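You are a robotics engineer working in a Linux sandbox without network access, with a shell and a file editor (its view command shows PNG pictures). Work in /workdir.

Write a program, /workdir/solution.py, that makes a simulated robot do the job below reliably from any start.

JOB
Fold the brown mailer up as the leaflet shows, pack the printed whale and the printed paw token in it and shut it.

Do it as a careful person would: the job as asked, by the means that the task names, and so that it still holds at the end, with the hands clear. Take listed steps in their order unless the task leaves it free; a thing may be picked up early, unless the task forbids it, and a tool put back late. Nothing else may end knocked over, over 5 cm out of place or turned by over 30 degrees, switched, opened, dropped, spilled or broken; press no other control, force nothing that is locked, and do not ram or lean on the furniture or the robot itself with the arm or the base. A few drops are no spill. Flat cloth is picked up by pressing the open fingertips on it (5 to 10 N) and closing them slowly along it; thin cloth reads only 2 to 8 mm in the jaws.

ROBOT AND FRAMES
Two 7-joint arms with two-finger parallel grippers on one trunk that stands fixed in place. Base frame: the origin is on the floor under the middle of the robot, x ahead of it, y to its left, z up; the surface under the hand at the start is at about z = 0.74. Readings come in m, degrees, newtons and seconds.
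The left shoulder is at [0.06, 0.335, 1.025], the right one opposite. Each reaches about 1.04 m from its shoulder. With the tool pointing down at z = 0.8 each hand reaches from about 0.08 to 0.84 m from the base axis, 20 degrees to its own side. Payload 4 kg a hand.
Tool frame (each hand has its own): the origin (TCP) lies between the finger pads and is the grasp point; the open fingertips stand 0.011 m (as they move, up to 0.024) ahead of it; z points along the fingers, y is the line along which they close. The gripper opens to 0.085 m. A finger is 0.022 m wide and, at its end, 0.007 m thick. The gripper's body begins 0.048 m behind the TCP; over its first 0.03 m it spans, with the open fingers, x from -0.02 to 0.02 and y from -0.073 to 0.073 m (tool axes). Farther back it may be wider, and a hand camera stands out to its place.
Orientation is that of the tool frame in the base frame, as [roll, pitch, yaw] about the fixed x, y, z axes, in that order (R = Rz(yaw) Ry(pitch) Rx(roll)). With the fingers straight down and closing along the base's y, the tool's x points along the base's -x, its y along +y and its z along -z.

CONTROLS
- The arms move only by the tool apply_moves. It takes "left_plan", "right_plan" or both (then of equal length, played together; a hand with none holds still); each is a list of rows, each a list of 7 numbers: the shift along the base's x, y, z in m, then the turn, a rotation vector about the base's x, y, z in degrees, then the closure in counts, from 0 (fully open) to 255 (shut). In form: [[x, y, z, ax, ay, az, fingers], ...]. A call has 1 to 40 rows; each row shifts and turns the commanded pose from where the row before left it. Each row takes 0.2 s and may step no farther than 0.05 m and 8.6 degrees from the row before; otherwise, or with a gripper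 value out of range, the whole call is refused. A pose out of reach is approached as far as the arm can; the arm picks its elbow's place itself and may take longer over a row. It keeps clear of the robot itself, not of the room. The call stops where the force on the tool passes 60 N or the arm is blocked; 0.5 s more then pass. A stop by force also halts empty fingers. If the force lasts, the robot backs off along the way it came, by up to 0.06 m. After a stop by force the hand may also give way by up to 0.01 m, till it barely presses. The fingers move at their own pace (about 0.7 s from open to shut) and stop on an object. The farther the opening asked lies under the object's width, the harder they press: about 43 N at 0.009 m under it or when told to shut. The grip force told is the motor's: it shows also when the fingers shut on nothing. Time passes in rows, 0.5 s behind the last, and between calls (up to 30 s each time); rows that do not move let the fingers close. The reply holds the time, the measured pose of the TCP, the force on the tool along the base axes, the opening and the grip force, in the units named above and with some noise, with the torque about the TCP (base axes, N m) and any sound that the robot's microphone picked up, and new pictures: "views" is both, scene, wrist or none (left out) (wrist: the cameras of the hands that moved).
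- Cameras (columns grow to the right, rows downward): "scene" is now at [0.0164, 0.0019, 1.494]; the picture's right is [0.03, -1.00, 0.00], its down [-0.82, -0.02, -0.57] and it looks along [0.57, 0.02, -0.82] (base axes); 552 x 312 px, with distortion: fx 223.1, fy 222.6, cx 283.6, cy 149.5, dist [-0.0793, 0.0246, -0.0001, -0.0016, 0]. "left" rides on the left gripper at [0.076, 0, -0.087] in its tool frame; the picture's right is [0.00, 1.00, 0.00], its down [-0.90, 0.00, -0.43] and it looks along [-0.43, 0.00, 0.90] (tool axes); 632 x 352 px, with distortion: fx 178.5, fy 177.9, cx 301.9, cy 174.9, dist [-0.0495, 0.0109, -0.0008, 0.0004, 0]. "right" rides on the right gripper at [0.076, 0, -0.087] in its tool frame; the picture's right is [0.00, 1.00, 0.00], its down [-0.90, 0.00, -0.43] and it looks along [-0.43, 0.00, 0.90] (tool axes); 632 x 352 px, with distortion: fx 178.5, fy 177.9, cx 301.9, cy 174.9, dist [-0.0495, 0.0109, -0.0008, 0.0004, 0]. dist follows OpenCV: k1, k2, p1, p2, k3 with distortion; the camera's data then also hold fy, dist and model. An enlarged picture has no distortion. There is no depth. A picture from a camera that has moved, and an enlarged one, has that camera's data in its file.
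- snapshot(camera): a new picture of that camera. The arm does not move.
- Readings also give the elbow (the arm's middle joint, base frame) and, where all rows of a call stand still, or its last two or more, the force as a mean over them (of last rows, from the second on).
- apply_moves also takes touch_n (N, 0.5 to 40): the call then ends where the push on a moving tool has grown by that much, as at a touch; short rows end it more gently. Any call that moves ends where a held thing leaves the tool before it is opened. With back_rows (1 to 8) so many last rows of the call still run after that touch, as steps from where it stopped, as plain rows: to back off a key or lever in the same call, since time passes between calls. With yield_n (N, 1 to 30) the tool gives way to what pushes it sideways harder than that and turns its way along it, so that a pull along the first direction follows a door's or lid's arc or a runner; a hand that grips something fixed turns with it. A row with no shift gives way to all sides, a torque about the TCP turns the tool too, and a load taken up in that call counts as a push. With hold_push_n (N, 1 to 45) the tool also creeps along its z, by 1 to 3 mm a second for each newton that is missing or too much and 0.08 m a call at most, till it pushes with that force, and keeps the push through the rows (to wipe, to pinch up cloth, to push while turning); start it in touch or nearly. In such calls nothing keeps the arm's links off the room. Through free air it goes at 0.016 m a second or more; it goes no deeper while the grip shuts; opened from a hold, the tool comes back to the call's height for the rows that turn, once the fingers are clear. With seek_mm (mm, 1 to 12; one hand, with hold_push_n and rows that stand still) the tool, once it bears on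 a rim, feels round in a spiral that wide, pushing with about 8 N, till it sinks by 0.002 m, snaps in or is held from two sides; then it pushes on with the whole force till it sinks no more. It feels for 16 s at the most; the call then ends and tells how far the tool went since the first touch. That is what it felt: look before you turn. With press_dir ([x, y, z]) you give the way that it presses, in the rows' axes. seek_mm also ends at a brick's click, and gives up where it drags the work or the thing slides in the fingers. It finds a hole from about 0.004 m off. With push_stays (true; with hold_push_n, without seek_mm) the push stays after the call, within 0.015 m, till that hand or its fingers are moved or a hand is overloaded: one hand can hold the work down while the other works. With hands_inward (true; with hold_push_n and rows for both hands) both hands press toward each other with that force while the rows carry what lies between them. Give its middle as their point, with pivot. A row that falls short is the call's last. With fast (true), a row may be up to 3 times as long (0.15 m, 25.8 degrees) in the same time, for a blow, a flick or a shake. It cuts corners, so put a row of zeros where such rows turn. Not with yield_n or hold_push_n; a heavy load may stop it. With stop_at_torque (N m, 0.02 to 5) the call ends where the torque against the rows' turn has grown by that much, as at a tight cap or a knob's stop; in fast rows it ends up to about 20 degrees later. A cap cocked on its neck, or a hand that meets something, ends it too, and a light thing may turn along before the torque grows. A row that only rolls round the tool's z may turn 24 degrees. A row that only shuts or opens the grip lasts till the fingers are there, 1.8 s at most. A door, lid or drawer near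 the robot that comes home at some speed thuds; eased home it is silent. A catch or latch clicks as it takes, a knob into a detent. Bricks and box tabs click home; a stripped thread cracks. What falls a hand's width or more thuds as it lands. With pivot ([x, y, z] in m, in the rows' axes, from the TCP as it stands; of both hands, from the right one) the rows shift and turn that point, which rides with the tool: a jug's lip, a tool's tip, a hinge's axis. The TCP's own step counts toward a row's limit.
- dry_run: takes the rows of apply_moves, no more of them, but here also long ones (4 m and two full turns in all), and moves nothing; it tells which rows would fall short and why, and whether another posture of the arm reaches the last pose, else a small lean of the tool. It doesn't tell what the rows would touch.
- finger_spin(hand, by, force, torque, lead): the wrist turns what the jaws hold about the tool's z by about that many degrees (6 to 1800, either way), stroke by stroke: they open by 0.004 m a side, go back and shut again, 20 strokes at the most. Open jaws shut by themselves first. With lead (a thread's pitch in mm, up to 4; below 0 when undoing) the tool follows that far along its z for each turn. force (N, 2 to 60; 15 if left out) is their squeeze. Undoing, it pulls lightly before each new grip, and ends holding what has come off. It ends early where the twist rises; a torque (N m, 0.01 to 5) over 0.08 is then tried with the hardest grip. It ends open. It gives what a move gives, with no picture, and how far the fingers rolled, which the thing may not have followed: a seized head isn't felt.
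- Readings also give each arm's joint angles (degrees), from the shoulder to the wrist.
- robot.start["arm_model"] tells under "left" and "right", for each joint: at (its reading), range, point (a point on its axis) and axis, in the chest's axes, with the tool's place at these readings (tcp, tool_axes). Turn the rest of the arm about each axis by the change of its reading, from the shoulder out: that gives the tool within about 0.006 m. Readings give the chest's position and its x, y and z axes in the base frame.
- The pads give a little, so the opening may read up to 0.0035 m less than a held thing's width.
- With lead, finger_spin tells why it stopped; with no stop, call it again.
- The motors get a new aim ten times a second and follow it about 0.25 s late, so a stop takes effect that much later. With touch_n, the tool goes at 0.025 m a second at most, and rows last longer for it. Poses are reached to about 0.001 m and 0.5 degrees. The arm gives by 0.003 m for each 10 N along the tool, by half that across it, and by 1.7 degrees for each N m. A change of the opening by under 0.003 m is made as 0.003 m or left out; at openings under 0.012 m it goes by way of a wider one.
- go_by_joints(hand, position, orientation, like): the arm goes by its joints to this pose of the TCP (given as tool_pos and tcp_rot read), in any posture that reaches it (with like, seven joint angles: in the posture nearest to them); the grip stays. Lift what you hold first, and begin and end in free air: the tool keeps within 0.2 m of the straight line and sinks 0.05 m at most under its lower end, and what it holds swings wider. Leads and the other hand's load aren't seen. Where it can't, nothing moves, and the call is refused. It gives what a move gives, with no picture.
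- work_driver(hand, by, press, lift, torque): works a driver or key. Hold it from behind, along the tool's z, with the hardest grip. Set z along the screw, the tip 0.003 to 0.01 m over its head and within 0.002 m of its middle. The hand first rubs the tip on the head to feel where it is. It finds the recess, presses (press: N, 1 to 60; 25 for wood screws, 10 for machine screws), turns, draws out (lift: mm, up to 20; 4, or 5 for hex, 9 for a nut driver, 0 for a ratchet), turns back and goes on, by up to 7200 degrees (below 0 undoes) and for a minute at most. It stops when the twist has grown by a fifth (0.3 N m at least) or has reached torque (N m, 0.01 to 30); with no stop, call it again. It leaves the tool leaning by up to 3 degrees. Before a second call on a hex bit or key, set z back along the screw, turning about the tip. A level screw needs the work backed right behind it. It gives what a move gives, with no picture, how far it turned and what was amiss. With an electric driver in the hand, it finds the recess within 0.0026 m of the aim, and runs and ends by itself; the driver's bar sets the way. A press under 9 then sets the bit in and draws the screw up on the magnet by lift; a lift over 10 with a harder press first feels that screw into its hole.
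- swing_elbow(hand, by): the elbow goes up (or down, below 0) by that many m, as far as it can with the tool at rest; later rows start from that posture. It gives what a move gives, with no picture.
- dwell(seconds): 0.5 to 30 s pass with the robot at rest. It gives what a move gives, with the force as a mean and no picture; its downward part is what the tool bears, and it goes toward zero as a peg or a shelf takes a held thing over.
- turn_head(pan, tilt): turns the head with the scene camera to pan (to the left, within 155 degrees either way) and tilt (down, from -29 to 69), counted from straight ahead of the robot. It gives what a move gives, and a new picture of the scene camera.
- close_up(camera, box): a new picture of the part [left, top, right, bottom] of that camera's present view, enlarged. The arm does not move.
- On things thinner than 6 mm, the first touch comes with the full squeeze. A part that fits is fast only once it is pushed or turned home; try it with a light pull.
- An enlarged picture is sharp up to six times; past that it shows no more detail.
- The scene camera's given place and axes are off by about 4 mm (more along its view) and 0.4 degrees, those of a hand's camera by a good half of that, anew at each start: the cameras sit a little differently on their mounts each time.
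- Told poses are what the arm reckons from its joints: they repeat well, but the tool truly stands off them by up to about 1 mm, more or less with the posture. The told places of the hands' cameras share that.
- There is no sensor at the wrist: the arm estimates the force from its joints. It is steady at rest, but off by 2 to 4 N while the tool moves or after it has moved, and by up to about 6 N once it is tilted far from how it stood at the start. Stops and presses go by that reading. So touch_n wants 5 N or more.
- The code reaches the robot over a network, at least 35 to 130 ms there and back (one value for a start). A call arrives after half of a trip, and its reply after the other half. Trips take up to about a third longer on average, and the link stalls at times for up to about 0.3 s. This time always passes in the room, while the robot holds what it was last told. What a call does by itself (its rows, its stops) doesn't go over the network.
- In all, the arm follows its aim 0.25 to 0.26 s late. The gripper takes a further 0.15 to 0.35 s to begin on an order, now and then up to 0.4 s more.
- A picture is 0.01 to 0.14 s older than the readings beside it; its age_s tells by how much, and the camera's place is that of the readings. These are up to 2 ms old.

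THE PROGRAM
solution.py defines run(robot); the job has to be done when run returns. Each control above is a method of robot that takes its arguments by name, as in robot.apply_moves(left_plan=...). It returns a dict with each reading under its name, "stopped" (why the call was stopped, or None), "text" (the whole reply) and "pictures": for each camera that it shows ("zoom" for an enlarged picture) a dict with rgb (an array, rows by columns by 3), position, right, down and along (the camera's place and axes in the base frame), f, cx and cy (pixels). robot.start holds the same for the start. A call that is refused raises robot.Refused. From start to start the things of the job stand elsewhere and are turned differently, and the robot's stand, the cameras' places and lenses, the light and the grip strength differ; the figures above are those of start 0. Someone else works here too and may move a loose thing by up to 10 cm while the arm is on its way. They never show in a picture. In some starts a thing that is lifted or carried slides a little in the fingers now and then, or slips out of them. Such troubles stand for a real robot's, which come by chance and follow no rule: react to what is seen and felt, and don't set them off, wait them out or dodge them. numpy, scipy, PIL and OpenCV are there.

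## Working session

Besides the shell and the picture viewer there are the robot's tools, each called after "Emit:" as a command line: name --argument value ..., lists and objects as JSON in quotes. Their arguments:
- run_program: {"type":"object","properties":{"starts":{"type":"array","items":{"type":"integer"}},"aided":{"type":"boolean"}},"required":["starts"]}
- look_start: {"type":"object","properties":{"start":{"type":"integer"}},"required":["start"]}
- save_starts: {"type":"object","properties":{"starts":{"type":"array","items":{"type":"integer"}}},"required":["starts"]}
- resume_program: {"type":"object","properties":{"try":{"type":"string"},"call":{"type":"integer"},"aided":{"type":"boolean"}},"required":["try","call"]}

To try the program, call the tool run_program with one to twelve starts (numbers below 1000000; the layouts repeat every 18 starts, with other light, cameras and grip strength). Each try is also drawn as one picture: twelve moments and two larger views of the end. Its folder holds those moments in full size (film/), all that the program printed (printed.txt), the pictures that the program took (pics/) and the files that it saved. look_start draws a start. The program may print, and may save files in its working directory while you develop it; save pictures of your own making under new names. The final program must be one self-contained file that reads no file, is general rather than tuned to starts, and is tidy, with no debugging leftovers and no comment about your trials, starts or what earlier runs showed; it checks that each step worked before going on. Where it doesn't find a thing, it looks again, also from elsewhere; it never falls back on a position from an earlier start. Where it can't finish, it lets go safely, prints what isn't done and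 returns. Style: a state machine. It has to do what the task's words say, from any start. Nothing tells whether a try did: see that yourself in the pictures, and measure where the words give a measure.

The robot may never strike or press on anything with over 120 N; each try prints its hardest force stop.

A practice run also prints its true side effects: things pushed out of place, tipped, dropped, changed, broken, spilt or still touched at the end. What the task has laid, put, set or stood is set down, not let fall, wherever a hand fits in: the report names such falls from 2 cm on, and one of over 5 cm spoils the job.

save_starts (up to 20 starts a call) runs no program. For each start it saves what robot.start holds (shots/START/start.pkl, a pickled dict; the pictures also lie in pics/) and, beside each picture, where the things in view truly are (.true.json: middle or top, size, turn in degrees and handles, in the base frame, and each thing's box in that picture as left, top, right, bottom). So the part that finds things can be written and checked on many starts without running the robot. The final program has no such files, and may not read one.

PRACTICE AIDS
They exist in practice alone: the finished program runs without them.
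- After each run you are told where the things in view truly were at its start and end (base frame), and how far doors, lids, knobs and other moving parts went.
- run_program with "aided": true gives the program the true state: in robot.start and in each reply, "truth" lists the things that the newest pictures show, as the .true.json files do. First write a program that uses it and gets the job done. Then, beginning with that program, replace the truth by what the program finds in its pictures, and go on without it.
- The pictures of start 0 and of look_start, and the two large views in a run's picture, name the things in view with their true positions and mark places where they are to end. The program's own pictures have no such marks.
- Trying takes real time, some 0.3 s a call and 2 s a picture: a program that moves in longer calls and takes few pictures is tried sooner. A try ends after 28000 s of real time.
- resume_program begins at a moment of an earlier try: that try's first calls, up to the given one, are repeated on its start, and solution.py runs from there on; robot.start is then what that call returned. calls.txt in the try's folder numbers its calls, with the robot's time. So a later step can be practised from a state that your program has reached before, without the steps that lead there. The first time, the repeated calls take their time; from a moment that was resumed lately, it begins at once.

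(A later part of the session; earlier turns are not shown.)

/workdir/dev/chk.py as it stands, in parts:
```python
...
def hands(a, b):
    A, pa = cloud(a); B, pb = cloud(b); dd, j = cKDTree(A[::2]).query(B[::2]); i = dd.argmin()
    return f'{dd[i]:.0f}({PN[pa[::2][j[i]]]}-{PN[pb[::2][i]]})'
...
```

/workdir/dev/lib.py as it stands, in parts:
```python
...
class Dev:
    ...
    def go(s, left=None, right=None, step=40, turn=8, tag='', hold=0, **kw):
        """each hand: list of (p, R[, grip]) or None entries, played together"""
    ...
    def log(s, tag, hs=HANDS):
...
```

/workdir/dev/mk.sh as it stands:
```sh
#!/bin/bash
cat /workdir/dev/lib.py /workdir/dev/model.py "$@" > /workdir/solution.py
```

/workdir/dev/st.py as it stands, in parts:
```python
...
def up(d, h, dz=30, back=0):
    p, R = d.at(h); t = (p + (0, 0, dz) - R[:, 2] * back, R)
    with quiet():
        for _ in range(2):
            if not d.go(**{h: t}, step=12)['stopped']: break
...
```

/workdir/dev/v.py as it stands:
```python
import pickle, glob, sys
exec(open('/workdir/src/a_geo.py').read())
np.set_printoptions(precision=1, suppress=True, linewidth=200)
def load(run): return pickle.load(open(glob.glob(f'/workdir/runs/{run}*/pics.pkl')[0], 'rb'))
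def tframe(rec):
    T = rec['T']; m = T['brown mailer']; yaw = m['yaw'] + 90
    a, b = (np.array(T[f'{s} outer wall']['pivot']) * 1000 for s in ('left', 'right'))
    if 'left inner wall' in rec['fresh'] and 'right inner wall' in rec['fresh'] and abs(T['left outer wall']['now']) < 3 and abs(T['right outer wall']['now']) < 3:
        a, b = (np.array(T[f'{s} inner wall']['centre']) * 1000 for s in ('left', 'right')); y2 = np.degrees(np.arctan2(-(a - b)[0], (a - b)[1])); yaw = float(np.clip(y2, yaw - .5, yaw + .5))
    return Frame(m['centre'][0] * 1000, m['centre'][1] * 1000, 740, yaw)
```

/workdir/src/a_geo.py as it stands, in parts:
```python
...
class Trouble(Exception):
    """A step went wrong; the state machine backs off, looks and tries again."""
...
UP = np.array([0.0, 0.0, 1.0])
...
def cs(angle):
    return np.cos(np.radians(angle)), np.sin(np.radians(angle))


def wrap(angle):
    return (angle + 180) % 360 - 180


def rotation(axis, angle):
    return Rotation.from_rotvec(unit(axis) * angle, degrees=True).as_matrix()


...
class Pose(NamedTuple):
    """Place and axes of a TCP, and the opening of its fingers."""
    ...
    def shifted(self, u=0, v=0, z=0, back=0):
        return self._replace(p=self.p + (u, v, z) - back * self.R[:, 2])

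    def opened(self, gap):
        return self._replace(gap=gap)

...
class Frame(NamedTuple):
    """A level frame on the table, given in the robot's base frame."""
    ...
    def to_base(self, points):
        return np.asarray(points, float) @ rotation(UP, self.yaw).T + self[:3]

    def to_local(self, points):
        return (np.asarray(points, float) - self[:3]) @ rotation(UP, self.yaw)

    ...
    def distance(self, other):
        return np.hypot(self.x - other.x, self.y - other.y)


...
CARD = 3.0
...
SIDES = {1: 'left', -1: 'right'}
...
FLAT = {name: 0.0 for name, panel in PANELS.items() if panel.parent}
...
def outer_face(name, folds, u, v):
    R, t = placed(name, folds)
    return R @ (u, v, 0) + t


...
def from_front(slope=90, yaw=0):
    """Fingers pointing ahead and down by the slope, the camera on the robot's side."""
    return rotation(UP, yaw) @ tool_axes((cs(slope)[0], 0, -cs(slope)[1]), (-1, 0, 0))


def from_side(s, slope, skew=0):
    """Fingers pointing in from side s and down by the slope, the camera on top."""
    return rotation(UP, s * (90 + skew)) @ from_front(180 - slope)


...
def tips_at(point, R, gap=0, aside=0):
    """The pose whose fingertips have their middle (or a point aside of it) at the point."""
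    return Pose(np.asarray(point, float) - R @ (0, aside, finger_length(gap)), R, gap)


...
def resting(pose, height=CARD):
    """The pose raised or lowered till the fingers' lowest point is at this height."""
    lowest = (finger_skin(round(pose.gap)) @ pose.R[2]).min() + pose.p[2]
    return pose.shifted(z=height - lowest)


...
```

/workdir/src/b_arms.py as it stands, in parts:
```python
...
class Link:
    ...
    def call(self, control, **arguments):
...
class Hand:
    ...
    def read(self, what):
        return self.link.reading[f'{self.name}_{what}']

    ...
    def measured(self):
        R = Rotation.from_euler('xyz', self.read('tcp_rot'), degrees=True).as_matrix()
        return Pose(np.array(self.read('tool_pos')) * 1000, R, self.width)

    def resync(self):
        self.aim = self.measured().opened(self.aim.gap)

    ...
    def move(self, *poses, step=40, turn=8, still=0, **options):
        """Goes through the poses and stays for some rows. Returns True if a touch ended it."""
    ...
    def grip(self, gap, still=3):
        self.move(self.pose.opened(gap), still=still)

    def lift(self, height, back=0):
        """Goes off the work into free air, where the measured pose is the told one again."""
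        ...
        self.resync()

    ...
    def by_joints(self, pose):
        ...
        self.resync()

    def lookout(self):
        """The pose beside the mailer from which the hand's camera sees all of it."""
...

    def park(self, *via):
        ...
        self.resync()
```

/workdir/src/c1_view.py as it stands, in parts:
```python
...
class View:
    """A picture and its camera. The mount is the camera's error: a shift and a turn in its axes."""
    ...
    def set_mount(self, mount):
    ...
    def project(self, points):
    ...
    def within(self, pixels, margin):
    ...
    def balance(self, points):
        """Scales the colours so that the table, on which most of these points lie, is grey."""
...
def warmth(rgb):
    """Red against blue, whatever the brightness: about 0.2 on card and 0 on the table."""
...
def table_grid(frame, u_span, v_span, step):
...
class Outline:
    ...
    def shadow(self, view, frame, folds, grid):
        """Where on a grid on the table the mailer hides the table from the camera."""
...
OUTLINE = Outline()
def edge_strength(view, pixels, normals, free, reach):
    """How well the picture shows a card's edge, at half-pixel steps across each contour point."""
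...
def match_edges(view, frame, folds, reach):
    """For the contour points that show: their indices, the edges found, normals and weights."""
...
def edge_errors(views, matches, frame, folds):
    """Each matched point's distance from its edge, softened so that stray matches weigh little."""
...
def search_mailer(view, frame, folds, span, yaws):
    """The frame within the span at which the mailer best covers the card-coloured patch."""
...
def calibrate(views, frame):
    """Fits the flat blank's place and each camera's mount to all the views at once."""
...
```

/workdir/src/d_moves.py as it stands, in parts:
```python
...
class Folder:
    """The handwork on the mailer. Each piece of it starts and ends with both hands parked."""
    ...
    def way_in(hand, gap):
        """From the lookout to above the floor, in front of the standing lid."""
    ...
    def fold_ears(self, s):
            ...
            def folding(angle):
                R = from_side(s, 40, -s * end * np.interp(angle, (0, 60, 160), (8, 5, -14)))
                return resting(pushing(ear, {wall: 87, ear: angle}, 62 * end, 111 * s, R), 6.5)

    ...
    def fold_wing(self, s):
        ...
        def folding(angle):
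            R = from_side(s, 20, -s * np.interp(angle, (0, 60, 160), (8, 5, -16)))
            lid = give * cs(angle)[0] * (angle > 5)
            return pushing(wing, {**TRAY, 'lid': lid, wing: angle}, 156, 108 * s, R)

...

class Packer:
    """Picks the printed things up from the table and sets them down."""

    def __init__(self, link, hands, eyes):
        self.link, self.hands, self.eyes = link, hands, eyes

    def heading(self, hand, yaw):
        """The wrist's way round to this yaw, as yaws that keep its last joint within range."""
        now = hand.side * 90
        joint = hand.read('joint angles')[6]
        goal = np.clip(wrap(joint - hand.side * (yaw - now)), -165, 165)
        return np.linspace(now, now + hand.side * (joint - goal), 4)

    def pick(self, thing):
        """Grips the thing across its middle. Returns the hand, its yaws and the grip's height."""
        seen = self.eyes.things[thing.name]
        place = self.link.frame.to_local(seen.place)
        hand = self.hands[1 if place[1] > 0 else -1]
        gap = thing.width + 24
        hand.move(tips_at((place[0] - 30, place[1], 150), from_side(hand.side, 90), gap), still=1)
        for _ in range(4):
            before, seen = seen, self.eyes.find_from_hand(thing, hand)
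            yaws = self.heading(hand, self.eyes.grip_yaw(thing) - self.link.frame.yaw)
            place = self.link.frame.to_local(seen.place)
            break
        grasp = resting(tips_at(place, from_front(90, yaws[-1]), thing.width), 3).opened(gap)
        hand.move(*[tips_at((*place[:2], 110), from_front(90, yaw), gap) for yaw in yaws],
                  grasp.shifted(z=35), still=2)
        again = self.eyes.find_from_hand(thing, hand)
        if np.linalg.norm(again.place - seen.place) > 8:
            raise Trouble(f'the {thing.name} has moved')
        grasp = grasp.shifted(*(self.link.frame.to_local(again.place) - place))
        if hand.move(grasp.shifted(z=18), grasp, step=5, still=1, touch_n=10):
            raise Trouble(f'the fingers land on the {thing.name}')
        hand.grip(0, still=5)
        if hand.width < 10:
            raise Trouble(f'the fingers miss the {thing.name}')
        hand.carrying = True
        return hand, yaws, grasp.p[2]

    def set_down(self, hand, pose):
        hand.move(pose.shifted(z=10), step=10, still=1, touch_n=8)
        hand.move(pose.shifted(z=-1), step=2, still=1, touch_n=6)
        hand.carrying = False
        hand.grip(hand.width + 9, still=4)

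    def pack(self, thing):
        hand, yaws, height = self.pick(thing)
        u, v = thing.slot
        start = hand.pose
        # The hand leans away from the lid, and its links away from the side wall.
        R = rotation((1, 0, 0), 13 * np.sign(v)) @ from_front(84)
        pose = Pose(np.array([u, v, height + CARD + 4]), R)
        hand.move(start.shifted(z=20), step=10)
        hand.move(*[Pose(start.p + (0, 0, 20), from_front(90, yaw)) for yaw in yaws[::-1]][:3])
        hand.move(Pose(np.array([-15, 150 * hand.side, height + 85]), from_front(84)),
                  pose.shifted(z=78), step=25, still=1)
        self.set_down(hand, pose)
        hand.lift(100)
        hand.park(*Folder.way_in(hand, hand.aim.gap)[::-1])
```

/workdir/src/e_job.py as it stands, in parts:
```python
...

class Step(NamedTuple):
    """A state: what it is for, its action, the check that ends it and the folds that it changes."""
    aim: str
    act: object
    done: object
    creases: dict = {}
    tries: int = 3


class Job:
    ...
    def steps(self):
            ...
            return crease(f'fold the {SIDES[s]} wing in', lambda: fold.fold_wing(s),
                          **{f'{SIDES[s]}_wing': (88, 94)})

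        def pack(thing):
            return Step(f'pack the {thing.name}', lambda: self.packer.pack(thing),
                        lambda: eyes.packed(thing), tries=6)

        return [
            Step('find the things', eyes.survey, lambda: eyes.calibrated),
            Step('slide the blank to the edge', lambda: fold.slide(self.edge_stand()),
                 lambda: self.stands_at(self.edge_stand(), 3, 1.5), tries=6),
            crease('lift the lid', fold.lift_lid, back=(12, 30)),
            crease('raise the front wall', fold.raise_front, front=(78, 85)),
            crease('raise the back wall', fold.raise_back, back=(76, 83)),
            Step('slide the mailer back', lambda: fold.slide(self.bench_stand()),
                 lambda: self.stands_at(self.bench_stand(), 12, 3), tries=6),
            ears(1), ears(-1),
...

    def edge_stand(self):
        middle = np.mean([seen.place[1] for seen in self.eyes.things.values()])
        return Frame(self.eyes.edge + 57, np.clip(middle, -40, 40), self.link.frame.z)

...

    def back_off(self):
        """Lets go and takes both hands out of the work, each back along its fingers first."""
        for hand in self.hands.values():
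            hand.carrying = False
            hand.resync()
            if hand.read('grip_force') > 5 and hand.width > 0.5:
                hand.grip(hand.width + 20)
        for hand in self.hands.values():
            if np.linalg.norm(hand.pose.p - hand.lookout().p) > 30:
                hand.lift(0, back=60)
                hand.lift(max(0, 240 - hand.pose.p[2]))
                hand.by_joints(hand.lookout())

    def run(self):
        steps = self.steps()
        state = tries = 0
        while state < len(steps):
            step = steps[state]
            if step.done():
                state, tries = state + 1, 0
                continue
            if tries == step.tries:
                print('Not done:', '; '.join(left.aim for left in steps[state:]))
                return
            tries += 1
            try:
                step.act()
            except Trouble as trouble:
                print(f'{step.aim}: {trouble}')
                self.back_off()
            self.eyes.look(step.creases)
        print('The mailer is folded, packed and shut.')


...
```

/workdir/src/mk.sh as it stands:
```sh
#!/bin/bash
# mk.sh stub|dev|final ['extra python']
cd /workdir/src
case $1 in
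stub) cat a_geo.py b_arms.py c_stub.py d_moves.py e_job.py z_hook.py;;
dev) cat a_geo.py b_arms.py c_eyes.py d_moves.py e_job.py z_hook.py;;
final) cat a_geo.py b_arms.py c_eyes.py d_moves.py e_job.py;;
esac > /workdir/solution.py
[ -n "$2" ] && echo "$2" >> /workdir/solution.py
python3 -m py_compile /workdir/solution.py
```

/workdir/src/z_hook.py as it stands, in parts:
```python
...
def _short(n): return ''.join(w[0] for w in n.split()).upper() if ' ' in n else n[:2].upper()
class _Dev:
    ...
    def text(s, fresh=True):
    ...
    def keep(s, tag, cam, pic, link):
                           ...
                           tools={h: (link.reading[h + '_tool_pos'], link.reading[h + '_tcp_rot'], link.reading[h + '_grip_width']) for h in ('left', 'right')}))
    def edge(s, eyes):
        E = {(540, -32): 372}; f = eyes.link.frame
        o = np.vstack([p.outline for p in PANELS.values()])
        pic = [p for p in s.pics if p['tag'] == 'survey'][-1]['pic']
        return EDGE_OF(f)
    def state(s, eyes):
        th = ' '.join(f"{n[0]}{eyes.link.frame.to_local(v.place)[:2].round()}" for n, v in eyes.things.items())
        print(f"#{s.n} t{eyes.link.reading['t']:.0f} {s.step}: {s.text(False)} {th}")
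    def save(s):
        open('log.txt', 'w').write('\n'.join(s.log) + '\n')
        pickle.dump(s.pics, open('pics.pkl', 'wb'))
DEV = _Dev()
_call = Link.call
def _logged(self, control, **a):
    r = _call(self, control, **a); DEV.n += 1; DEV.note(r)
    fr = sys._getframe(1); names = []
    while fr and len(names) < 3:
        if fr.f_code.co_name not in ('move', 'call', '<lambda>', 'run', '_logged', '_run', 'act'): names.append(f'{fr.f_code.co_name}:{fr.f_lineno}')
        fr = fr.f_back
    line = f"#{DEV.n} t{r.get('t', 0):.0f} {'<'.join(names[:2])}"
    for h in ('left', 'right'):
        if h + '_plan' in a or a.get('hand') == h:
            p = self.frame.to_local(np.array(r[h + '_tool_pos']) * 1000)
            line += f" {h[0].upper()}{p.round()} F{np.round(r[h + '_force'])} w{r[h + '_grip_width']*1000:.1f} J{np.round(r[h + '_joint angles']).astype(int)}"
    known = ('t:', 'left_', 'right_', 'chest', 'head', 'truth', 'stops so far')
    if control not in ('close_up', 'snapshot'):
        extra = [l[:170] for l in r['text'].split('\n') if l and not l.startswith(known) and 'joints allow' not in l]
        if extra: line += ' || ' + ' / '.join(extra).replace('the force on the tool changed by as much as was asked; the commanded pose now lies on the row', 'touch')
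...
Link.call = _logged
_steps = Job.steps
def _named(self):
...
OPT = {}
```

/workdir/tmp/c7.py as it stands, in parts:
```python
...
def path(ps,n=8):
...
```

View /workdir/tmp/a.png

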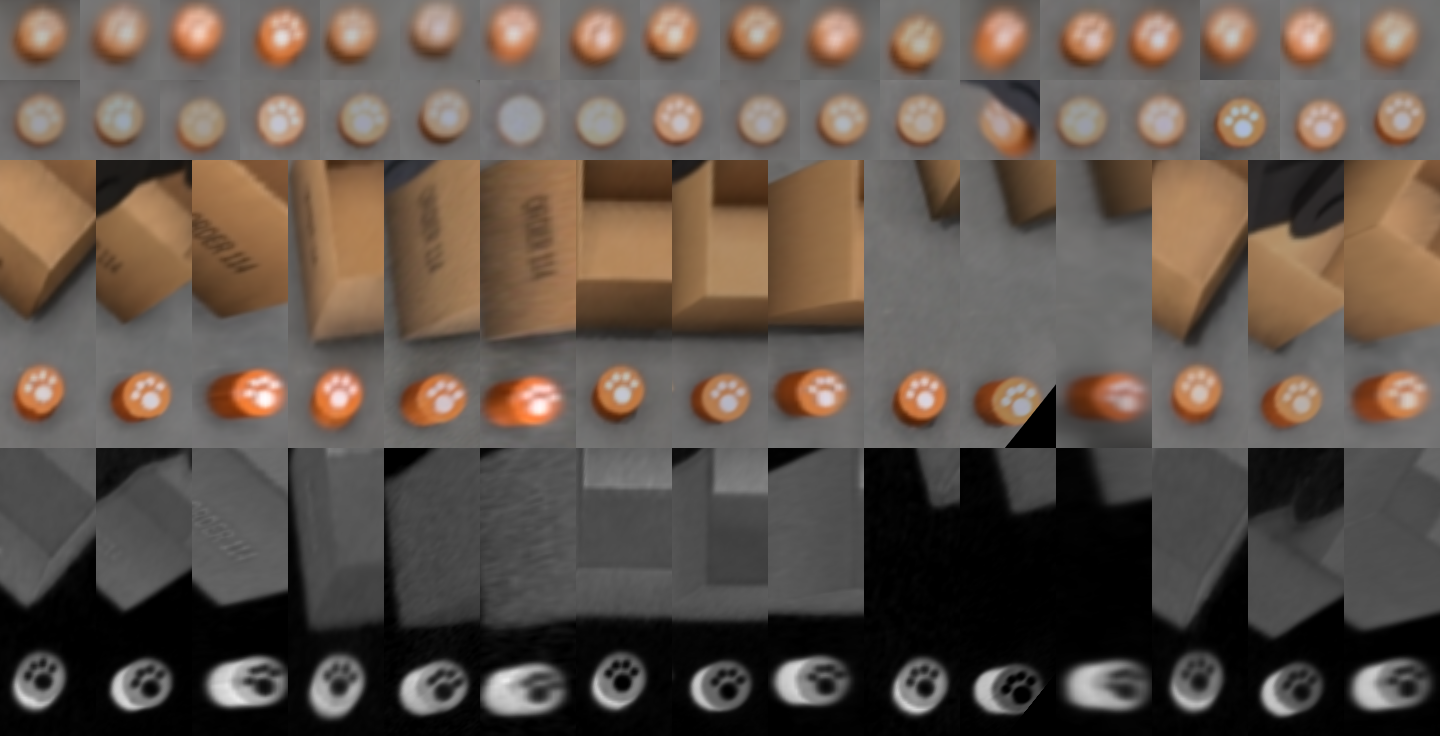

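```bash
cd /workdir/src && cat > c2_fit.py <<'E'
def refine(views, frame, folds, hinges, reaches):
    """Moves the mailer and turns these hinges till its contours lie on the edges in the views."""
    guess = values = np.array([frame.x, frame.y, frame.yaw, *(folds[name] for name in hinges)])
    spread = np.array([30, 30, 10] + [4] * len(hinges))

    def state(x):
        return Frame(x[0], x[1], frame.z, x[2]), {**folds, **dict(zip(hinges, x[3:]))}

    for reach in reaches:
        matches = [match_edges(view, *state(values), reach) for view in views]
        matches = [(*match[:3], match[3] * min(1, 3 / reach)) for match in matches]
        values = least_squares(lambda x: np.concatenate([
            0.6 * edge_errors(views, matches, *state(x)), (x - guess) / spread]), values, max_nfev=6).x
    return state(values)


def agreement(views, frame, folds, reach=2.5):
    """For each contour point in view, from -1 to 1, whether the pictures show an edge there."""
    marks = [np.zeros(0)]
    for view in views:
        chosen, pixels, normals, free = OUTLINE.seen(view, frame, folds)
        if len(chosen):
            steps, strength = edge_strength(view, pixels, normals, free, reach)
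            shown = np.clip(strength / np.where(free, 0.15, 0.1)[:, None], 0, 1)
            marks.append((2 * (shown * (1 - 0.4 * (steps / reach) ** 2)).max(1) - 1) * np.where(free, 1, 0.5))
    return np.concatenate(marks)


def scan_hinge(views, frame, folds, name, usual):
    """The angle of one hinge that the views bear out best; the usual one where they show nothing."""
    angles = np.arange(-10, 125, 1.5 if name in ('back', 'lid') else 3)
    scores = [agreement(views, frame, {**folds, name: angle}).sum() - 0.03 * abs(angle - usual)
              for angle in angles]
    return float(angles[np.argmax(scores)])


def find_table_edge(view, frame):
    """The x at which the table ends in front of the flat blank, or None."""
    grid = table_grid(Frame(*frame[:3]), (-260, -50), (-200, 200), 1)
    pixels = view.project(grid)
    colours = view.colours(pixels)
    hidden = cv2.dilate(OUTLINE.shadow(view, frame, FLAT, grid).astype(np.uint8), np.ones((13, 13))) > 0
    change = np.linalg.norm(colours[4:] - colours[:-4], axis=-1) / (colours[4:].mean(-1) + 15)
    on_table = (np.abs(warmth(colours[4:])) < 0.08) & view.within(pixels[:-4], 2) & ~hidden[4:]
    profile = (np.minimum(change, 0.6) * on_table).mean(1)
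    if profile.max() < 0.1:
        return None
    rise = np.flatnonzero(profile > 0.6 * profile.max())[-1]
    row = max(0, rise - 5) + change[max(0, rise - 5):rise + 3].mean(1).argmax()
    return float(grid[row + 2, 0, 0])


# ------------------------------------------------------------------------------------ things

THING_HEIGHT = 16


class Thing(NamedTuple):
    """A thing to be packed: its width in the jaws and where the TCP sets it down in the tray."""
    name: str
    width: float
    slot: tuple


class Seen(NamedTuple):
    """Where a thing is to be gripped, the way that its tail points, and the table that it covers."""
    place: np.ndarray
    yaw: float
    cover: np.ndarray


WHALE = Thing('whale', 34, (-12, 28))
TOKEN = Thing('token', 46, (-5, -26))


def find_whale(view, grid):
    """The blue patch of the right size. Its footprint is blue at its foot and at its top."""
    step = grid[1, 0, 0] - grid[0, 0, 0]
    foot, top = (warmth(view.colours(view.project(grid + height * UP))) < -0.1 for height in (1, THING_HEIGHT - 1))
    blue = cv2.morphologyEx((foot & top).astype(np.uint8), cv2.MORPH_CLOSE, np.ones((3, 3)))
    _, labels, boxes, _ = cv2.connectedComponentsWithStats(blue)
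    areas = boxes[:, cv2.CC_STAT_AREA] * step ** 2
    fitting = (areas > 500) & (areas < 2800) & (boxes[:, 2:4].max(1) * step < 105)
    if not fitting.any():
        return None
    cover = grid[labels == np.argmin(np.where(fitting, np.abs(areas - 1600), np.inf))]
    middle = cover.mean(0)
    axis = np.linalg.svd(cover - middle, full_matrices=False)[2][0]
    axis *= np.sign((((cover - middle) @ axis) ** 3).sum())
    belly = cover[np.abs((cover - middle) @ axis + 8) < 11].mean(0)
    return Seen(belly, np.degrees(np.arctan2(axis[1], axis[0])), cover)


def best_disc(view, grid, evidence):
    """Score and place of the standing disc that best covers the evidence, a function of colour."""
    step = grid[1, 0, 0] - grid[0, 0, 0]
    foot, top = (evidence(view.colours(view.project(grid + height * UP))) for height in (0, THING_HEIGHT))
    radius = np.hypot(*np.meshgrid(*[np.arange(-(34 // step), 34 // step + 1) * step] * 2))
    disc, ring = radius <= TOKEN.width / 2, (radius > TOKEN.width / 2 + 1) & (radius < 34)
    pattern = (disc / disc.sum() - ring / ring.sum()).astype(np.float32)
    scores = cv2.filter2D((foot + top).astype(np.float32) / 2, -1, pattern)
    return scores.max(), grid[np.unravel_index(scores.argmax(), scores.shape)]


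def find_token(view, grid):
    """The orange disc. Its glossy top may look pale, so its outline is taken against the table."""
    def orange(rgb):
        hue = (rgb[..., 0] - 2 * rgb[..., 1] + rgb[..., 2]) / (rgb.sum(-1) + 20)
        return np.clip((hue - 0.02) / 0.06, 0, 1) * (warmth(rgb) > 0.1)

    def not_table(rgb):
        light = rgb.mean(-1)
        return np.clip(np.maximum(warmth(rgb) / 0.12, (light / (np.median(light) + 1) - 1.15) / 0.2), 0, 1)

    score, place = best_disc(view, grid, orange)
    if score < 0.15:
        return None
    score, sharper = best_disc(view, table_grid(Frame(*place), (-60, 60), (-60, 60), 1), not_table)
    if score > 0.4 and np.linalg.norm(sharper - place) < 20:
        place = sharper
    cover = table_grid(Frame(*place), (-24, 25), (-24, 25), 4).reshape(-1, 3)
    return Seen(place, 0, cover[np.linalg.norm(cover - place, axis=1) < 24])


FINDERS = {WHALE: find_whale, TOKEN: find_token}


E
cat > c3_eyes.py <<'E'
# -------------------------------------------------------------------------------------- eyes

class Eyes:
    """What is known of the mailer, the table and the things, and the looks that find it out."""

    def __init__(self, link, hands):
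        self.link, self.hands = link, hands
        self.mounts = {camera: np.zeros(6) for camera in ('scene', *SIDES.values())}
        self.wide = {camera: (picture, self.tool_pose(camera))
                     for camera, picture in link.reading['pictures'].items()}
        self.folds = dict(FLAT)
        self.things = {}
        self.clutter = np.zeros((0, 3))
        self.edge = None
        self.surveys = 0

    def tool_pose(self, camera):
        for hand in self.hands.values():
            if hand.name == camera:
                return hand.measured()
        return Pose(np.zeros(3), np.eye(3))

    def view(self, camera, picture, centre):
        view = View(camera, picture, self.mounts[camera])
        view.balance(table_grid(Frame(*centre[:2], self.link.frame.z), (-60, 260), (-400, 400), 16).reshape(-1, 3))
        return view

    def snapshot(self, camera, centre):
        picture = self.link.call('snapshot', camera=camera)['pictures'][camera]
        return self.view(camera, picture, centre)

    def close_up(self, camera, centre, half_width):
        """An enlarged picture of what lies round the centre."""
        picture, then = self.wide[camera]
        now = self.tool_pose(camera)
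        lens = View(camera, picture, self.mounts[camera])
        point = then.R @ now.R.T @ (centre - now.p) + then.p
        size = np.array(lens.rgb.shape[1::-1])
        half = size * min(0.5, half_width * picture['f'] / np.linalg.norm(point - lens.origin) / size[0])
        middle = np.clip(lens.project(point), half, size - half)
        box = np.concatenate([middle - half, middle + half]).astype(int).tolist()
        return self.view(camera, self.link.call('close_up', camera=camera, box=box)['pictures']['zoom'], centre)

    def three_views(self, flat):
        """The mailer from the head and from both parked hands."""
        centre = self.link.frame.to_base((60, 0, 10) if flat else (10, 0, 75))
        return [self.close_up(camera, centre, half_width * (1.35 if flat else 1))
                for camera, half_width in (('scene', 250), ('left', 310), ('right', 310))]

    def overview(self):
        return self.close_up('scene', np.array([540, 0, self.link.frame.z]), 600)

    def survey(self):
        """Finds the flat blank, the table's edge and the things, and calibrates the cameras."""
        pan, tilt = ((0, 56), (12, 50), (-12, 62))[self.surveys % 3]
        self.surveys += 1
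        picture = self.link.call('turn_head', pan=pan, tilt=tilt)['pictures']['scene']
        self.wide['scene'] = picture, self.tool_pose('scene')
        self.link.frame = Frame(430, 0, self.link.frame.z)
        for hand in self.hands.values():
            hand.by_joints(hand.lookout().shifted(0, 70 * hand.side, 30))
        overview = self.overview()
        score, blank = search_mailer(overview, Frame(520, 0, self.link.frame.z), FLAT, 280, range(-180, 180, 4))
        if score < 0.4:
            raise Trouble('the blank is not in sight')

        # Each hand looks from two opposite sides, which tells its camera's error from the blank's place.
        self.link.frame, views = Frame(*blank[:3]), []
        above = self.link.frame.to_local(blank.to_base((55, 0, 170)))
        for hand in self.hands.values():
            for yaws in ((0,), (90, 180)):
                hand.move(*[tips_at(above, from_front(90, hand.side * yaw), 85) for yaw in yaws], still=2)
                views.append(self.snapshot(hand.name, blank))
            hand.park()
        views += self.three_views(flat=True)
        frame, mounts = calibrate(views, blank)
        edges = [find_table_edge(view, frame) for view in views[-2:]]
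        if min(agreement([view], frame, FLAT).mean() for view in views) < -0.2:
            raise Trouble('the views of the blank do not agree')
        if None in edges or abs(edges[0] - edges[1]) > 6:
            raise Trouble("the table's edge is not in sight")
        self.link.frame, self.mounts, self.edge = frame, mounts, np.mean(edges)
        overview.set_mount(mounts['scene'])
        self.find_things([overview, *views[-2:]])

    def look(self, creases):
        """Follows the mailer and the things. The creases are hinges just worked, with their usual angles."""
        frame, folds = self.link.frame, {**self.folds, **creases}
        views = self.three_views(flat=folds['back'] < 50)
        overview = self.overview()
        for span, turn, hinges in ((0, 0, creases), (130, 20, creases), (130, 20, folds)):
            if span:
                for _ in range(2):
                    yaws = frame.yaw + np.arange(-turn, turn + 1, 4)
                    frame = search_mailer(overview, frame, folds, span, yaws)[1]
            frame, _ = refine(views, frame, folds, [], (12, 6))
            for name, usual in list(hinges.items()):
                folds[name] = scan_hinge(views, frame, folds, name, usual)
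            frame, folds = refine(views, frame, folds, list(folds), (8, 5, 3))
            self.fit = agreement(views, frame, folds).mean()
            if self.fit > 0.3:
                break
        self.link.frame, self.folds = frame, folds
        self.find_things([overview, *views[1:]])

    def find_things(self, views):
        """Looks for each thing in one view after another, and maps what else stands on the table."""
        grid = table_grid(Frame(self.edge, 0, self.link.frame.z), (4, 470), (-580, 580), 2)
        for thing, finder in FINDERS.items():
            seen = next(filter(None, (finder(view, grid) for view in views)), None)
            if seen:
                self.things[thing] = seen
        grid = grid[2::2, ::2]
        colours = views[0].colours(views[0].project(grid))
        hidden = OUTLINE.shadow(views[0], self.link.frame, self.folds, grid).astype(np.uint8)
        warm = (warmth(colours) > 0.1) & (colours.mean(-1) > 30) & ~cv2.dilate(hidden, np.ones((7, 7))).astype(bool)
        self.clutter = grid[cv2.morphologyEx(warm.astype(np.uint8), cv2.MORPH_OPEN, np.ones((3, 3))) > 0]
        if TOKEN in self.things:
            self.clutter = self.clutter[np.linalg.norm(self.clutter - self.things[TOKEN].place, axis=1) > 42]

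    def still_there(self, hand):
        """Whether the mailer lies under the hand where it was last seen."""
        view, frame = self.snapshot(hand.name, self.link.frame), self.link.frame
        here, *elsewhere = (agreement([view], frame._replace(x=frame.x + dx, y=frame.y + dy), self.folds, 4).mean()
                            for dx, dy in ((0, 0), (14, 14), (-14, 14), (14, -14), (-14, -14)))
        return here > max(elsewhere) + 0.25

    def find_from_hand(self, thing, hand):
        place = self.things[thing].place
        seen = FINDERS[thing](self.snapshot(hand.name, place), table_grid(Frame(*place), (-150, 150), (-150, 150), 1))
        if not seen:
            raise Trouble(f'the {thing.name} is not under the hand')
        self.things[thing] = seen
        return seen

    def packed(self, thing):
        if thing not in self.things:
            return False
        u, v, _ = self.link.frame.to_local(self.things[thing].place)
        return abs(u) < 45 and abs(v) < 72


E
cat c1_view.py c2_fit.py c3_eyes.py > c_eyes.py; cd ..; cat > tmp/v4.py <<'E'
exec(open('/workdir/dev/v.py').read()); exec(open('/workdir/src/c_eyes.py').read()); import time
for run in ('042_start8','042_start12','042_start9','042_start13','042_start2'):
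    R=load(run); tf=tframe(R[-1]); T=R[-1]['T']
    V=[View(str(r['cam']),r['pic'],np.zeros(6)) for r in R]
    for v in V: v.balance(table_grid(Frame(*tf[:3]),(-60,260),(-400,400),16).reshape(-1,3))
    t0=time.time(); sc,f=search_mailer(V[1],Frame(520,0,740),FLAT,280,range(-180,180,4)); t1=time.time()
    g,m=calibrate(V[2:],f); V[1].set_mount(m['scene'])
    print(run,f'{t1-t0:.1f}s',(np.array(g)-tf).round(2).tolist(),[find_table_edge(v,g) for v in V[-2:]],[round(agreement([v],g,FLAT).mean(),2) for v in V[2:]])
    e=find_table_edge(V[-1],g); grid=table_grid(Frame(e,0,740),(4,470),(-580,580),2)
    w=T['printed whale']; wp=np.array(w['centre'][:2])*1000-15*np.array(cs(w['yaw'])); tp=np.array(T['printed paw token']['centre'][:2])*1000
    o=[]
    for v in V[1:]:
        a=find_whale(v,grid); b=find_token(v,grid)
        o.append((f'{(a.place[:2]-wp).round()} {wrap(a.yaw-w["yaw"]):.0f} {len(a.cover)*4}' if a else '-')+' / '+(f'{(b.place[:2]-tp).round()}' if b else '-'))
    print('   ',' | '.join(o))
    t0=time.time(); a=scan_hinge(V[-3:],g,FLAT,'back',30); t1=time.time(); f2,q=refine(V[-3:],g,FLAT,list(FLAT),(8,5,3)); print('   ',a,f'{t1-t0:.1f}s {time.time()-t1:.1f}s',(np.array(f2)-tf).round(1),np.array(list(q.values())).round())
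E
python3 tmp/v4.py 2>&1 | sed 's/np.float64//g'
```

```text
042_start8 1.7s [-0.52, 0.73, -0.11, 0.19] [331.48346141826806, 330.48346141826806] [(0.09), (-0.05), (0.14), (0.17), (0.71), (0.89), (0.92)]
    [-1.  0.] 7 1676 / [0. 3.] | [-2.  1.] 7 1648 / [0. 3.] | [-3.  2.] 7 1716 / [1. 4.] | [-1.  1.] 7 1664 / [0. 3.] | [-2.  1.] 7 1700 / [1. 3.] | [  3. -13.] 23 920 / [0. 2.] | - / [1. 3.] | [-2.  3.] 5 1708 / [238. 125.]
    0.5 0.9s 0.5s [-0.5  0.8 -0.1  0.2] [-0.  0. -0.  0. -0. -0.  0. -0. -0. -0.  1.  0.  1. -0. -0. -0.]
042_start12 1.7s [-0.93, -0.85, 0.58, 0.06] [430.07293367716215, 431.07293367716215] [(0.96), (0.86), (0.95), (0.87), (0.95), (0.97), (0.96)]
    [-0. -1.] 8 1952 / [-4.  0.] | [-0. -1.] 8 1748 / [-1.  0.] | [-2. -2.] 6 1704 / [-1. -2.] | [-2.  0.] 7 1748 / [-2.  1.] | [-3. -2.] 6 1708 / [-3. -3.] | [-0. -1.] 9 1824 / - | - / [-4.  0.] | [-2. -0.] 7 1904 / [243. 915.]
    0.5 1.0s 0.5s [-1.  -0.8  0.6  0. ] [ 0.  0. -0.  0. -0. -0. -0.  0.  0.  0.  1.  0.  0. -0.  0.  0.]
042_start9 1.6s [0.41, -0.47, -0.33, 0.01] [332.41484543433774, 332.41484543433774] [(0.91), (0.85), (0.86), (0.77), (0.96), (0.96), (0.92)]
    [2. 1.] 7 1744 / [-11.   8.] | [2. 3.] 6 1740 / [1. 3.] | [ 2. -4.] 6 1608 / [1. 0.] | [1. 0.] 6 1680 / [0. 2.] | [ 1. -5.] 5 1580 / [-1. -1.] | - / [-1.  0.] | - / [0. 2.] | [1. 0.] 4 1688 / [117.  70.]
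    0.5 0.9s 0.5s [ 0.4 -0.4 -0.3 -0. ] [-0. -0.  0.  0.  0. -0. -0.  0.  0.  0.  1.  0. -0.  0.  0.  0.]
042_start13 1.7s [-0.09, -0.16, -0.18, -0.06] [331.9060285263808, 331.9060285263808] [(0.95), (0.84), (0.69), (0.85), (0.96), (0.94), (0.93)]
    [ 2. -0.] 6 1688 / [-2.  1.] | [2. 0.] 7 1760 / [-0.  5.] | [0. 2.] 8 1760 / [ 4. 25.] | [ 2. -1.] 7 1708 / [-0.  4.] | [3. 2.] 8 1764 / [ 6. 27.] | [ 2. -1.] 5 1680 / - | [  1. -11.] 17 1072 / [-1.  5.] | [2. 2.] 9 1888 / [302. 927.]
    0.5 1.0s 0.5s [-0.  -0.4 -0.2 -0. ] [ 0.  0. -0.  1.  0.  0.  0.  0. -0.  0. -1. -1. -0. -0. -0. -0.]
042_start2 1.7s [-0.77, -0.76, 0.54, 0.14] [380.23460437123146, 380.23460437123146] [(0.89), (0.74), (0.87), (0.71), (0.8), (0.78), (0.73)]
    [0. 1.] 8 1780 / [-2. -1.] | [1. 1.] 7 1680 / [0. 0.] | [0. 1.] 5 1636 / [0. 1.] | [-0.  1.] 7 1660 / [-1.  1.] | [-1.  0.] 7 1644 / [-1.  0.] | [-0.  1.] 8 1712 / [-1. -1.] | - / [-1.  1.] | [-0.  2.] 6 1764 / [171.  99.]
    0.5 1.0s 0.5s [-0.8 -0.9  0.5  0.1] [ 0.  0. -0.  0.  0. -0. -0.  0.  0.  0.  0. -0. -0.  0. -0. -0.]
```

```bash
cd /workdir/src && python3 - <<'E'
s=open('d_moves.py').read()
a=s.index("class Packer:")
s=s[:a]+'''class Packer:
    """Picks the printed things up from the table and sets them down."""

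    def __init__(self, link, hands, eyes):
        self.link, self.hands, self.eyes = link, hands, eyes

    def grip_yaw(self, thing, hand):
        """The hand's yaw for the grip: along the whale, or where the fingers have most room."""
        frame, seen = self.link.frame, self.eyes.things[thing]
        if thing is WHALE:
            return seen.yaw - frame.yaw
        near = frame.to_local(self.eyes.clutter) - frame.to_local(seen.place)

        def room(yaw):
            return clearance(near @ rotation(UP, yaw), [(-22, 22, -66, 66)]) - 0.05 * abs(yaw)

        return max(hand.side * np.arange(0, 180, 15), key=room)

    @staticmethod
    def way_round(hand, now, yaw):
        """Yaws that lead from now to this yaw the way that keeps the last joint within its range."""
        joint = hand.read('joint angles')[6]
        goal = np.clip(wrap(joint - hand.side * (yaw - now)), -168, 168)
        return np.linspace(now, now + hand.side * (joint - goal), 4)

    def pick(self, thing):
        """Grips the thing and lifts it. Returns the hand, now unturned, and the grip's height."""
        frame = self.link.frame
        place = frame.to_local(self.eyes.things[thing].place)
        hand = self.hands[1 if place[1] > 0 else -1]
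        gap, yaw = thing.width + 26, hand.side * 90

        def above(height, yaw):
            return tips_at((*place[:2], height), from_front(90, yaw), gap)

        # Look from above, turn, and look again from close by till the thing is seen to lie still.
        hand.move(above(130, yaw), still=2)
        for height in (70, 40, 40, 40):
            before, place = place, frame.to_local(self.eyes.find_from_hand(thing, hand).place)
            yaws = self.way_round(hand, yaw, self.grip_yaw(thing, hand))
            if hand.pose.p[2] < 80 and np.linalg.norm(place - before) < 4 and abs(yaws[-1] - yaw) < 8:
                break
            yaw = yaws[-1]
            hand.move(*[above(max(height, 80 * (abs(yaw - yaws[0]) > 20)), y) for y in yaws],
                      above(height, yaw), still=2)
            hand.resync()
        else:
            raise Trouble(f'the {thing.name} does not lie still')

        grasp = resting(above(0, yaw)._replace(gap=thing.width), 3).opened(gap)
        if hand.move(grasp.shifted(z=20), grasp, step=5, still=1, touch_n=10):
            raise Trouble(f'the fingers land on the {thing.name}')
        hand.grip(0, still=5)
        if hand.width < 10:
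            raise Trouble(f'the fingers miss the {thing.name}')
        hand.carrying = True
        hand.move(hand.pose.shifted(z=12), step=6)
        return hand, yaw, grasp.p[2]

    @staticmethod
    def set_down(hand, pose):
        """Lowers the thing till it rests and lets go. Returns False if it catches high up."""
        if not hand.move(pose.shifted(z=6), step=5, touch_n=7):
            hand.move(pose.shifted(z=-2), step=2, still=1, touch_n=6)
        if hand.pose.p[2] > pose.p[2] + 20:
            return False
        hand.carrying = False
        hand.grip(hand.width + 9, still=4)
        return True

    def pack(self, thing):
        hand, yaw, height = self.pick(thing)
        u, v = thing.slot
        start = hand.pose
        hand.move(start.shifted(z=20), *[Pose(start.p + 30 * UP, from_front(90, y))
                                         for y in np.linspace(yaw, 30 * hand.side, 4)], step=15)
        hand.move(Pose(np.array([u, 160 * hand.side, height + 85]), from_front(84)), step=25)
        # The hand leans away from the lid, and its links away from the side wall.
        R = rotation((1, 0, 0), 13 * np.sign(v)) @ from_front(84)
        for shift in (0, -7, 7, -13, 13):
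            pose = Pose(np.array([u + shift, v, height + CARD + 2]), R)
            hand.move(hand.pose._replace(p=np.array([*hand.pose.p[:2], height + 85])),
                      pose.shifted(z=80), step=25, still=2)
            if self.set_down(hand, pose):
                break
        else:
            raise Trouble(f'the {thing.name} does not go into the tray')
        hand.lift(100)
        hand.park(*Folder.way_in(hand, hand.aim.gap)[::-1])


def clearance(points, boxes, enough=25):
    """How far the points stay from the boxes (u from, u to, v from, v to); below zero inside."""
    gaps = [np.max([u0 - points[:, 0], points[:, 0] - u1, v0 - points[:, 1], points[:, 1] - v1], 0)
            for u0, u1, v0, v1 in boxes]
    return np.concatenate([[enough], *gaps]).min()


'''
open('d_moves.py','w').write(s)
s=open('e_job.py').read()
a=s.index("    def edge_stand(self):"); b=s.index("    def back_off(self):")
s=s[:a]+'''    def choose_stand(self, x, room, sideways):
        """The place at this x that leaves the most room round the mailer and the hands' lanes."""
        others = np.vstack([self.eyes.clutter, *(seen.cover for seen in self.eyes.things.values())])
        stands = [Frame(x, y, self.link.frame.z) for y in range(-sideways, sideways + 1, 10)]
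        return max(stands, key=lambda stand: clearance(stand.to_local(others), room) - 0.05 * abs(stand.y))

    def edge_stand(self):
        return self.choose_stand(self.eyes.edge + OVER_EDGE, EDGE_ROOM, 50)

    def bench_stand(self):
        return self.choose_stand(max(465, self.eyes.edge + 85), BENCH_ROOM, 110)

    def stands_at(self, goal, distance, angle):
        frame = self.link.frame
        return abs(frame.x - goal.x) < distance and abs(frame.y - goal.y) < 16 and abs(frame.yaw) < angle

'''+s[b:]
s=s.replace("class Step(NamedTuple):",'''OVER_EDGE = 53
EDGE_ROOM = [(-52, 52, -212, 212), (-110, 258, -125, 125), (195, 275, 0, 210)]
BENCH_ROOM = [(-55, 55, -212, 212), (-60, 25, -295, 295), (20, 115, -205, 205)]


class Step(NamedTuple):''')
s=s.replace("lambda: eyes.calibrated","lambda: len(eyes.things) == len(FINDERS)")
s=s.replace("            self.eyes.look(step.creases)","            if state:\n                self.eyes.look(step.creases)")
open('e_job.py','w').write(s)
s=open('z_hook.py').read()
a=s.index("    def edge(s, eyes):"); b=s.index("    def save(s):")
s=s[:a]+'''    def state(s, eyes):
        f = eyes.link.frame; o = f"#{s.n} t{eyes.link.reading['t']:.0f} {s.step[:22]}:"
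        if s.T:
            q = s.folds(); m = s.T['brown mailer']; tf = Frame(m['centre'][0] * 1000, m['centre'][1] * 1000, 740, m['yaw'] + 90)
            o += ' ' + s.text(False) + f" | err {(np.array(f) - tf)[[0, 1, 3]]} " + ' '.join(f"{_short(n)}{eyes.folds[n] - a:+.0f}" for n, a in q.items() if abs(eyes.folds[n] - a) > 4)
            if OPT.get('truth'):
                if f.distance(tf) > 2.5 or abs(f.yaw - tf.yaw) > 1.5: eyes.link.frame = tf
                eyes.folds.update(q)
            for th, n in ((WHALE, 'printed whale'), (TOKEN, 'printed paw token')):
                if n not in s.T: continue
                t = s.T[n]; p = np.array([t['centre'][0] * 1000, t['centre'][1] * 1000, 740])
                if th is WHALE: p[:2] -= 15 * np.array(cs(t['yaw']))
                e = np.linalg.norm(eyes.things[th].place - p) if th in eyes.things else 999
                if e > 8: o += f' {th.name}!{e:.0f}'
                if 'pack' in s.step: o += f" {n[8]}{tf.to_local(np.array(t['centre']) * 1000).round()}y{t['yaw']:.0f}t{t['tilt']}"
                if OPT.get('truth') and e > 8 and th in eyes.things: eyes.things[th] = eyes.things[th]._replace(place=p)
        else:
            o += ' ' + ' '.join(f"{_short(n)}={a:.0f}" for n, a in eyes.folds.items() if abs(a) > 4) + f" M{np.array(f)[[0, 1, 3]].round()}"
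        o = re.sub(r' +', ' ', o + f" fit{getattr(eyes, 'fit', 0):.2f}"); s.log.append(o); s.out(o)
    def out(s, text):
        if OPT.get('print', 1): print(text)
'''+s[b:]
s=s.replace("_steps = Job.steps",'''_view = Eyes.view
def _kept(self, camera, picture, centre):
    DEV.keep(sys._getframe(2).f_code.co_name, camera, picture, self.link); DEV.pics[-1].update(mount=self.mounts[camera], belief=dict(self.folds), centre=centre, edge=self.edge)
    return _view(self, camera, picture, centre)
Eyes.view = _kept
_look = Eyes.look
def _looked(self, creases):
    n = len(DEV.pics); _look(self, creases); DEV.pics[n]['creases'] = creases; DEV.state(self)
Eyes.look = _looked
_survey = Eyes.survey
def _surveyed(self):
    _survey(self); DEV.state(self); DEV.out(f'edge {self.edge:.1f} z {self.link.frame.z:.1f}')
Eyes.survey = _surveyed
_steps = Job.steps''')
open('z_hook.py','w').write(s)
s=open('c2_fit.py').read()
s=s.replace("np.degrees(np.arctan2(axis[1], axis[0])), cover)","np.degrees(np.arctan2(axis[1], axis[0])) - 7, cover)")
open('c2_fit.py','w').write(s)
E
sed -i 's/^dev) cat a_geo.py b_arms.py c_eyes.py/dev) cat a_geo.py b_arms.py c1_view.py c2_fit.py c3_eyes.py/; s/^final) cat a_geo.py b_arms.py c_eyes.py/final) cat a_geo.py b_arms.py c1_view.py c2_fit.py c3_eyes.py/' mk.sh; rm c_eyes.py; cd ..; cat >> dev/v.py <<'E'
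for _f in ('c1_view','c2_fit'): exec(open(f'/workdir/src/{_f}.py').read())
E
src/mk.sh dev "OPT.update(truth=1, tries=1)"
cat > tmp/p1.py <<'E'
# compare new poses with the old recipes
import sys; sys.path.insert(0,'dev')
old={}; exec(open('dev/lib.py').read()+open('dev/model.py').read()+open('dev/st.py').read()+open('dev/lid.py').read(), old)
exec(open('src/a_geo.py').read())
np.set_printoptions(precision=2,suppress=True)
print(old['top_hold'](1)[1], '\n', rotation(UP, 180) @ from_side(-1, 71.5) @ rotation(UP, 180), '\n', from_side(-1,108.5))
print(np.abs(old['wall_grip'](1,0)[1]-from_side(-1,60)).max(), np.abs(old['RV']-from_side(-1,90)).max())
print(np.abs(old['tool']((-.15, -cs(32)[0], -cs(32)[1]), (0, 0, 1))-from_side(1,31.6,-10)).max(), np.abs(old['tool']((-.15, cs(32)[0], -cs(32)[1]), (0, 0, 1))-from_side(-1,31.6,-10)).max())
for n,s,k in (('LBE',1,1),('LFE',1,-1),('RBE',-1,1),('RFE',-1,-1)):
    print(n,np.abs(old['ear_pose'](n,0)[1]-from_side(s,40,-s*k*8)).max(),np.abs(old['ear_pose'](n,0)[1]-from_side(s,40,-k*8)).max())
for n,s in (('L',1),('R',-1)): print(n,np.abs(old['wing_pose'](n,0)[1]-from_side(s,20,-s*8)).max(),np.abs(old['wing_pose'](n,0)[1]-from_side(s,20,-8)).max())
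print(old['pinch_pose']('L',30,40,28,0)[0][0], outer_face('left inner',{'left outer':90,'left top':90,'left inner':30},-5,189), 76.4-40*cs(30)[0]-1.5*cs(30)[1], 60.9-40*cs(30)[1]+1.5*cs(30)[0])
E
python3 tmp/p1.py
```

```text
[[ 0.    1.    0.  ]
 [ 0.97  0.   -0.26]
 [-0.26  0.   -0.97]] 
 [[-0.    1.    0.  ]
 [ 0.95  0.   -0.32]
 [-0.32 -0.   -0.95]] 
 [[-0.    1.    0.  ]
 [ 0.95  0.   -0.32]
 [-0.32  0.   -0.95]]
1.1000363013546899e-05 6.123233995736766e-17
0.0005250272527604072 0.0005250272527604072
LBE 3.3306690738754696e-16 3.3306690738754696e-16
LFE 3.3306690738754696e-16 3.3306690738754696e-16
RBE 0.2783462019201309 3.3306690738754696e-16
RFE 0.2783462019201309 3.3306690738754696e-16
L 2.220446049250313e-16 2.220446049250313e-16
R 0.27834620192013093 2.220446049250313e-16
[-5.   69.51 55.78] [-5.   41.01 42.2 ] 41.00898384862246 42.199038105676664
```

```bash
cd /workdir; sed -i 's/from_side(s, 40, -s \* end \* np.interp/from_side(s, 40, -end * np.interp/; s/from_side(s, 20, -s \* np.interp/from_side(s, 20, -np.interp/; s/rotation(UP, 180) @ from_side(-1, 71.5) @ rotation(UP, 180)/from_side(-1, 108.5)/' src/d_moves.py; src/mk.sh dev "OPT.update(truth=1, tries=1)"
```

```text
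(no output)
```

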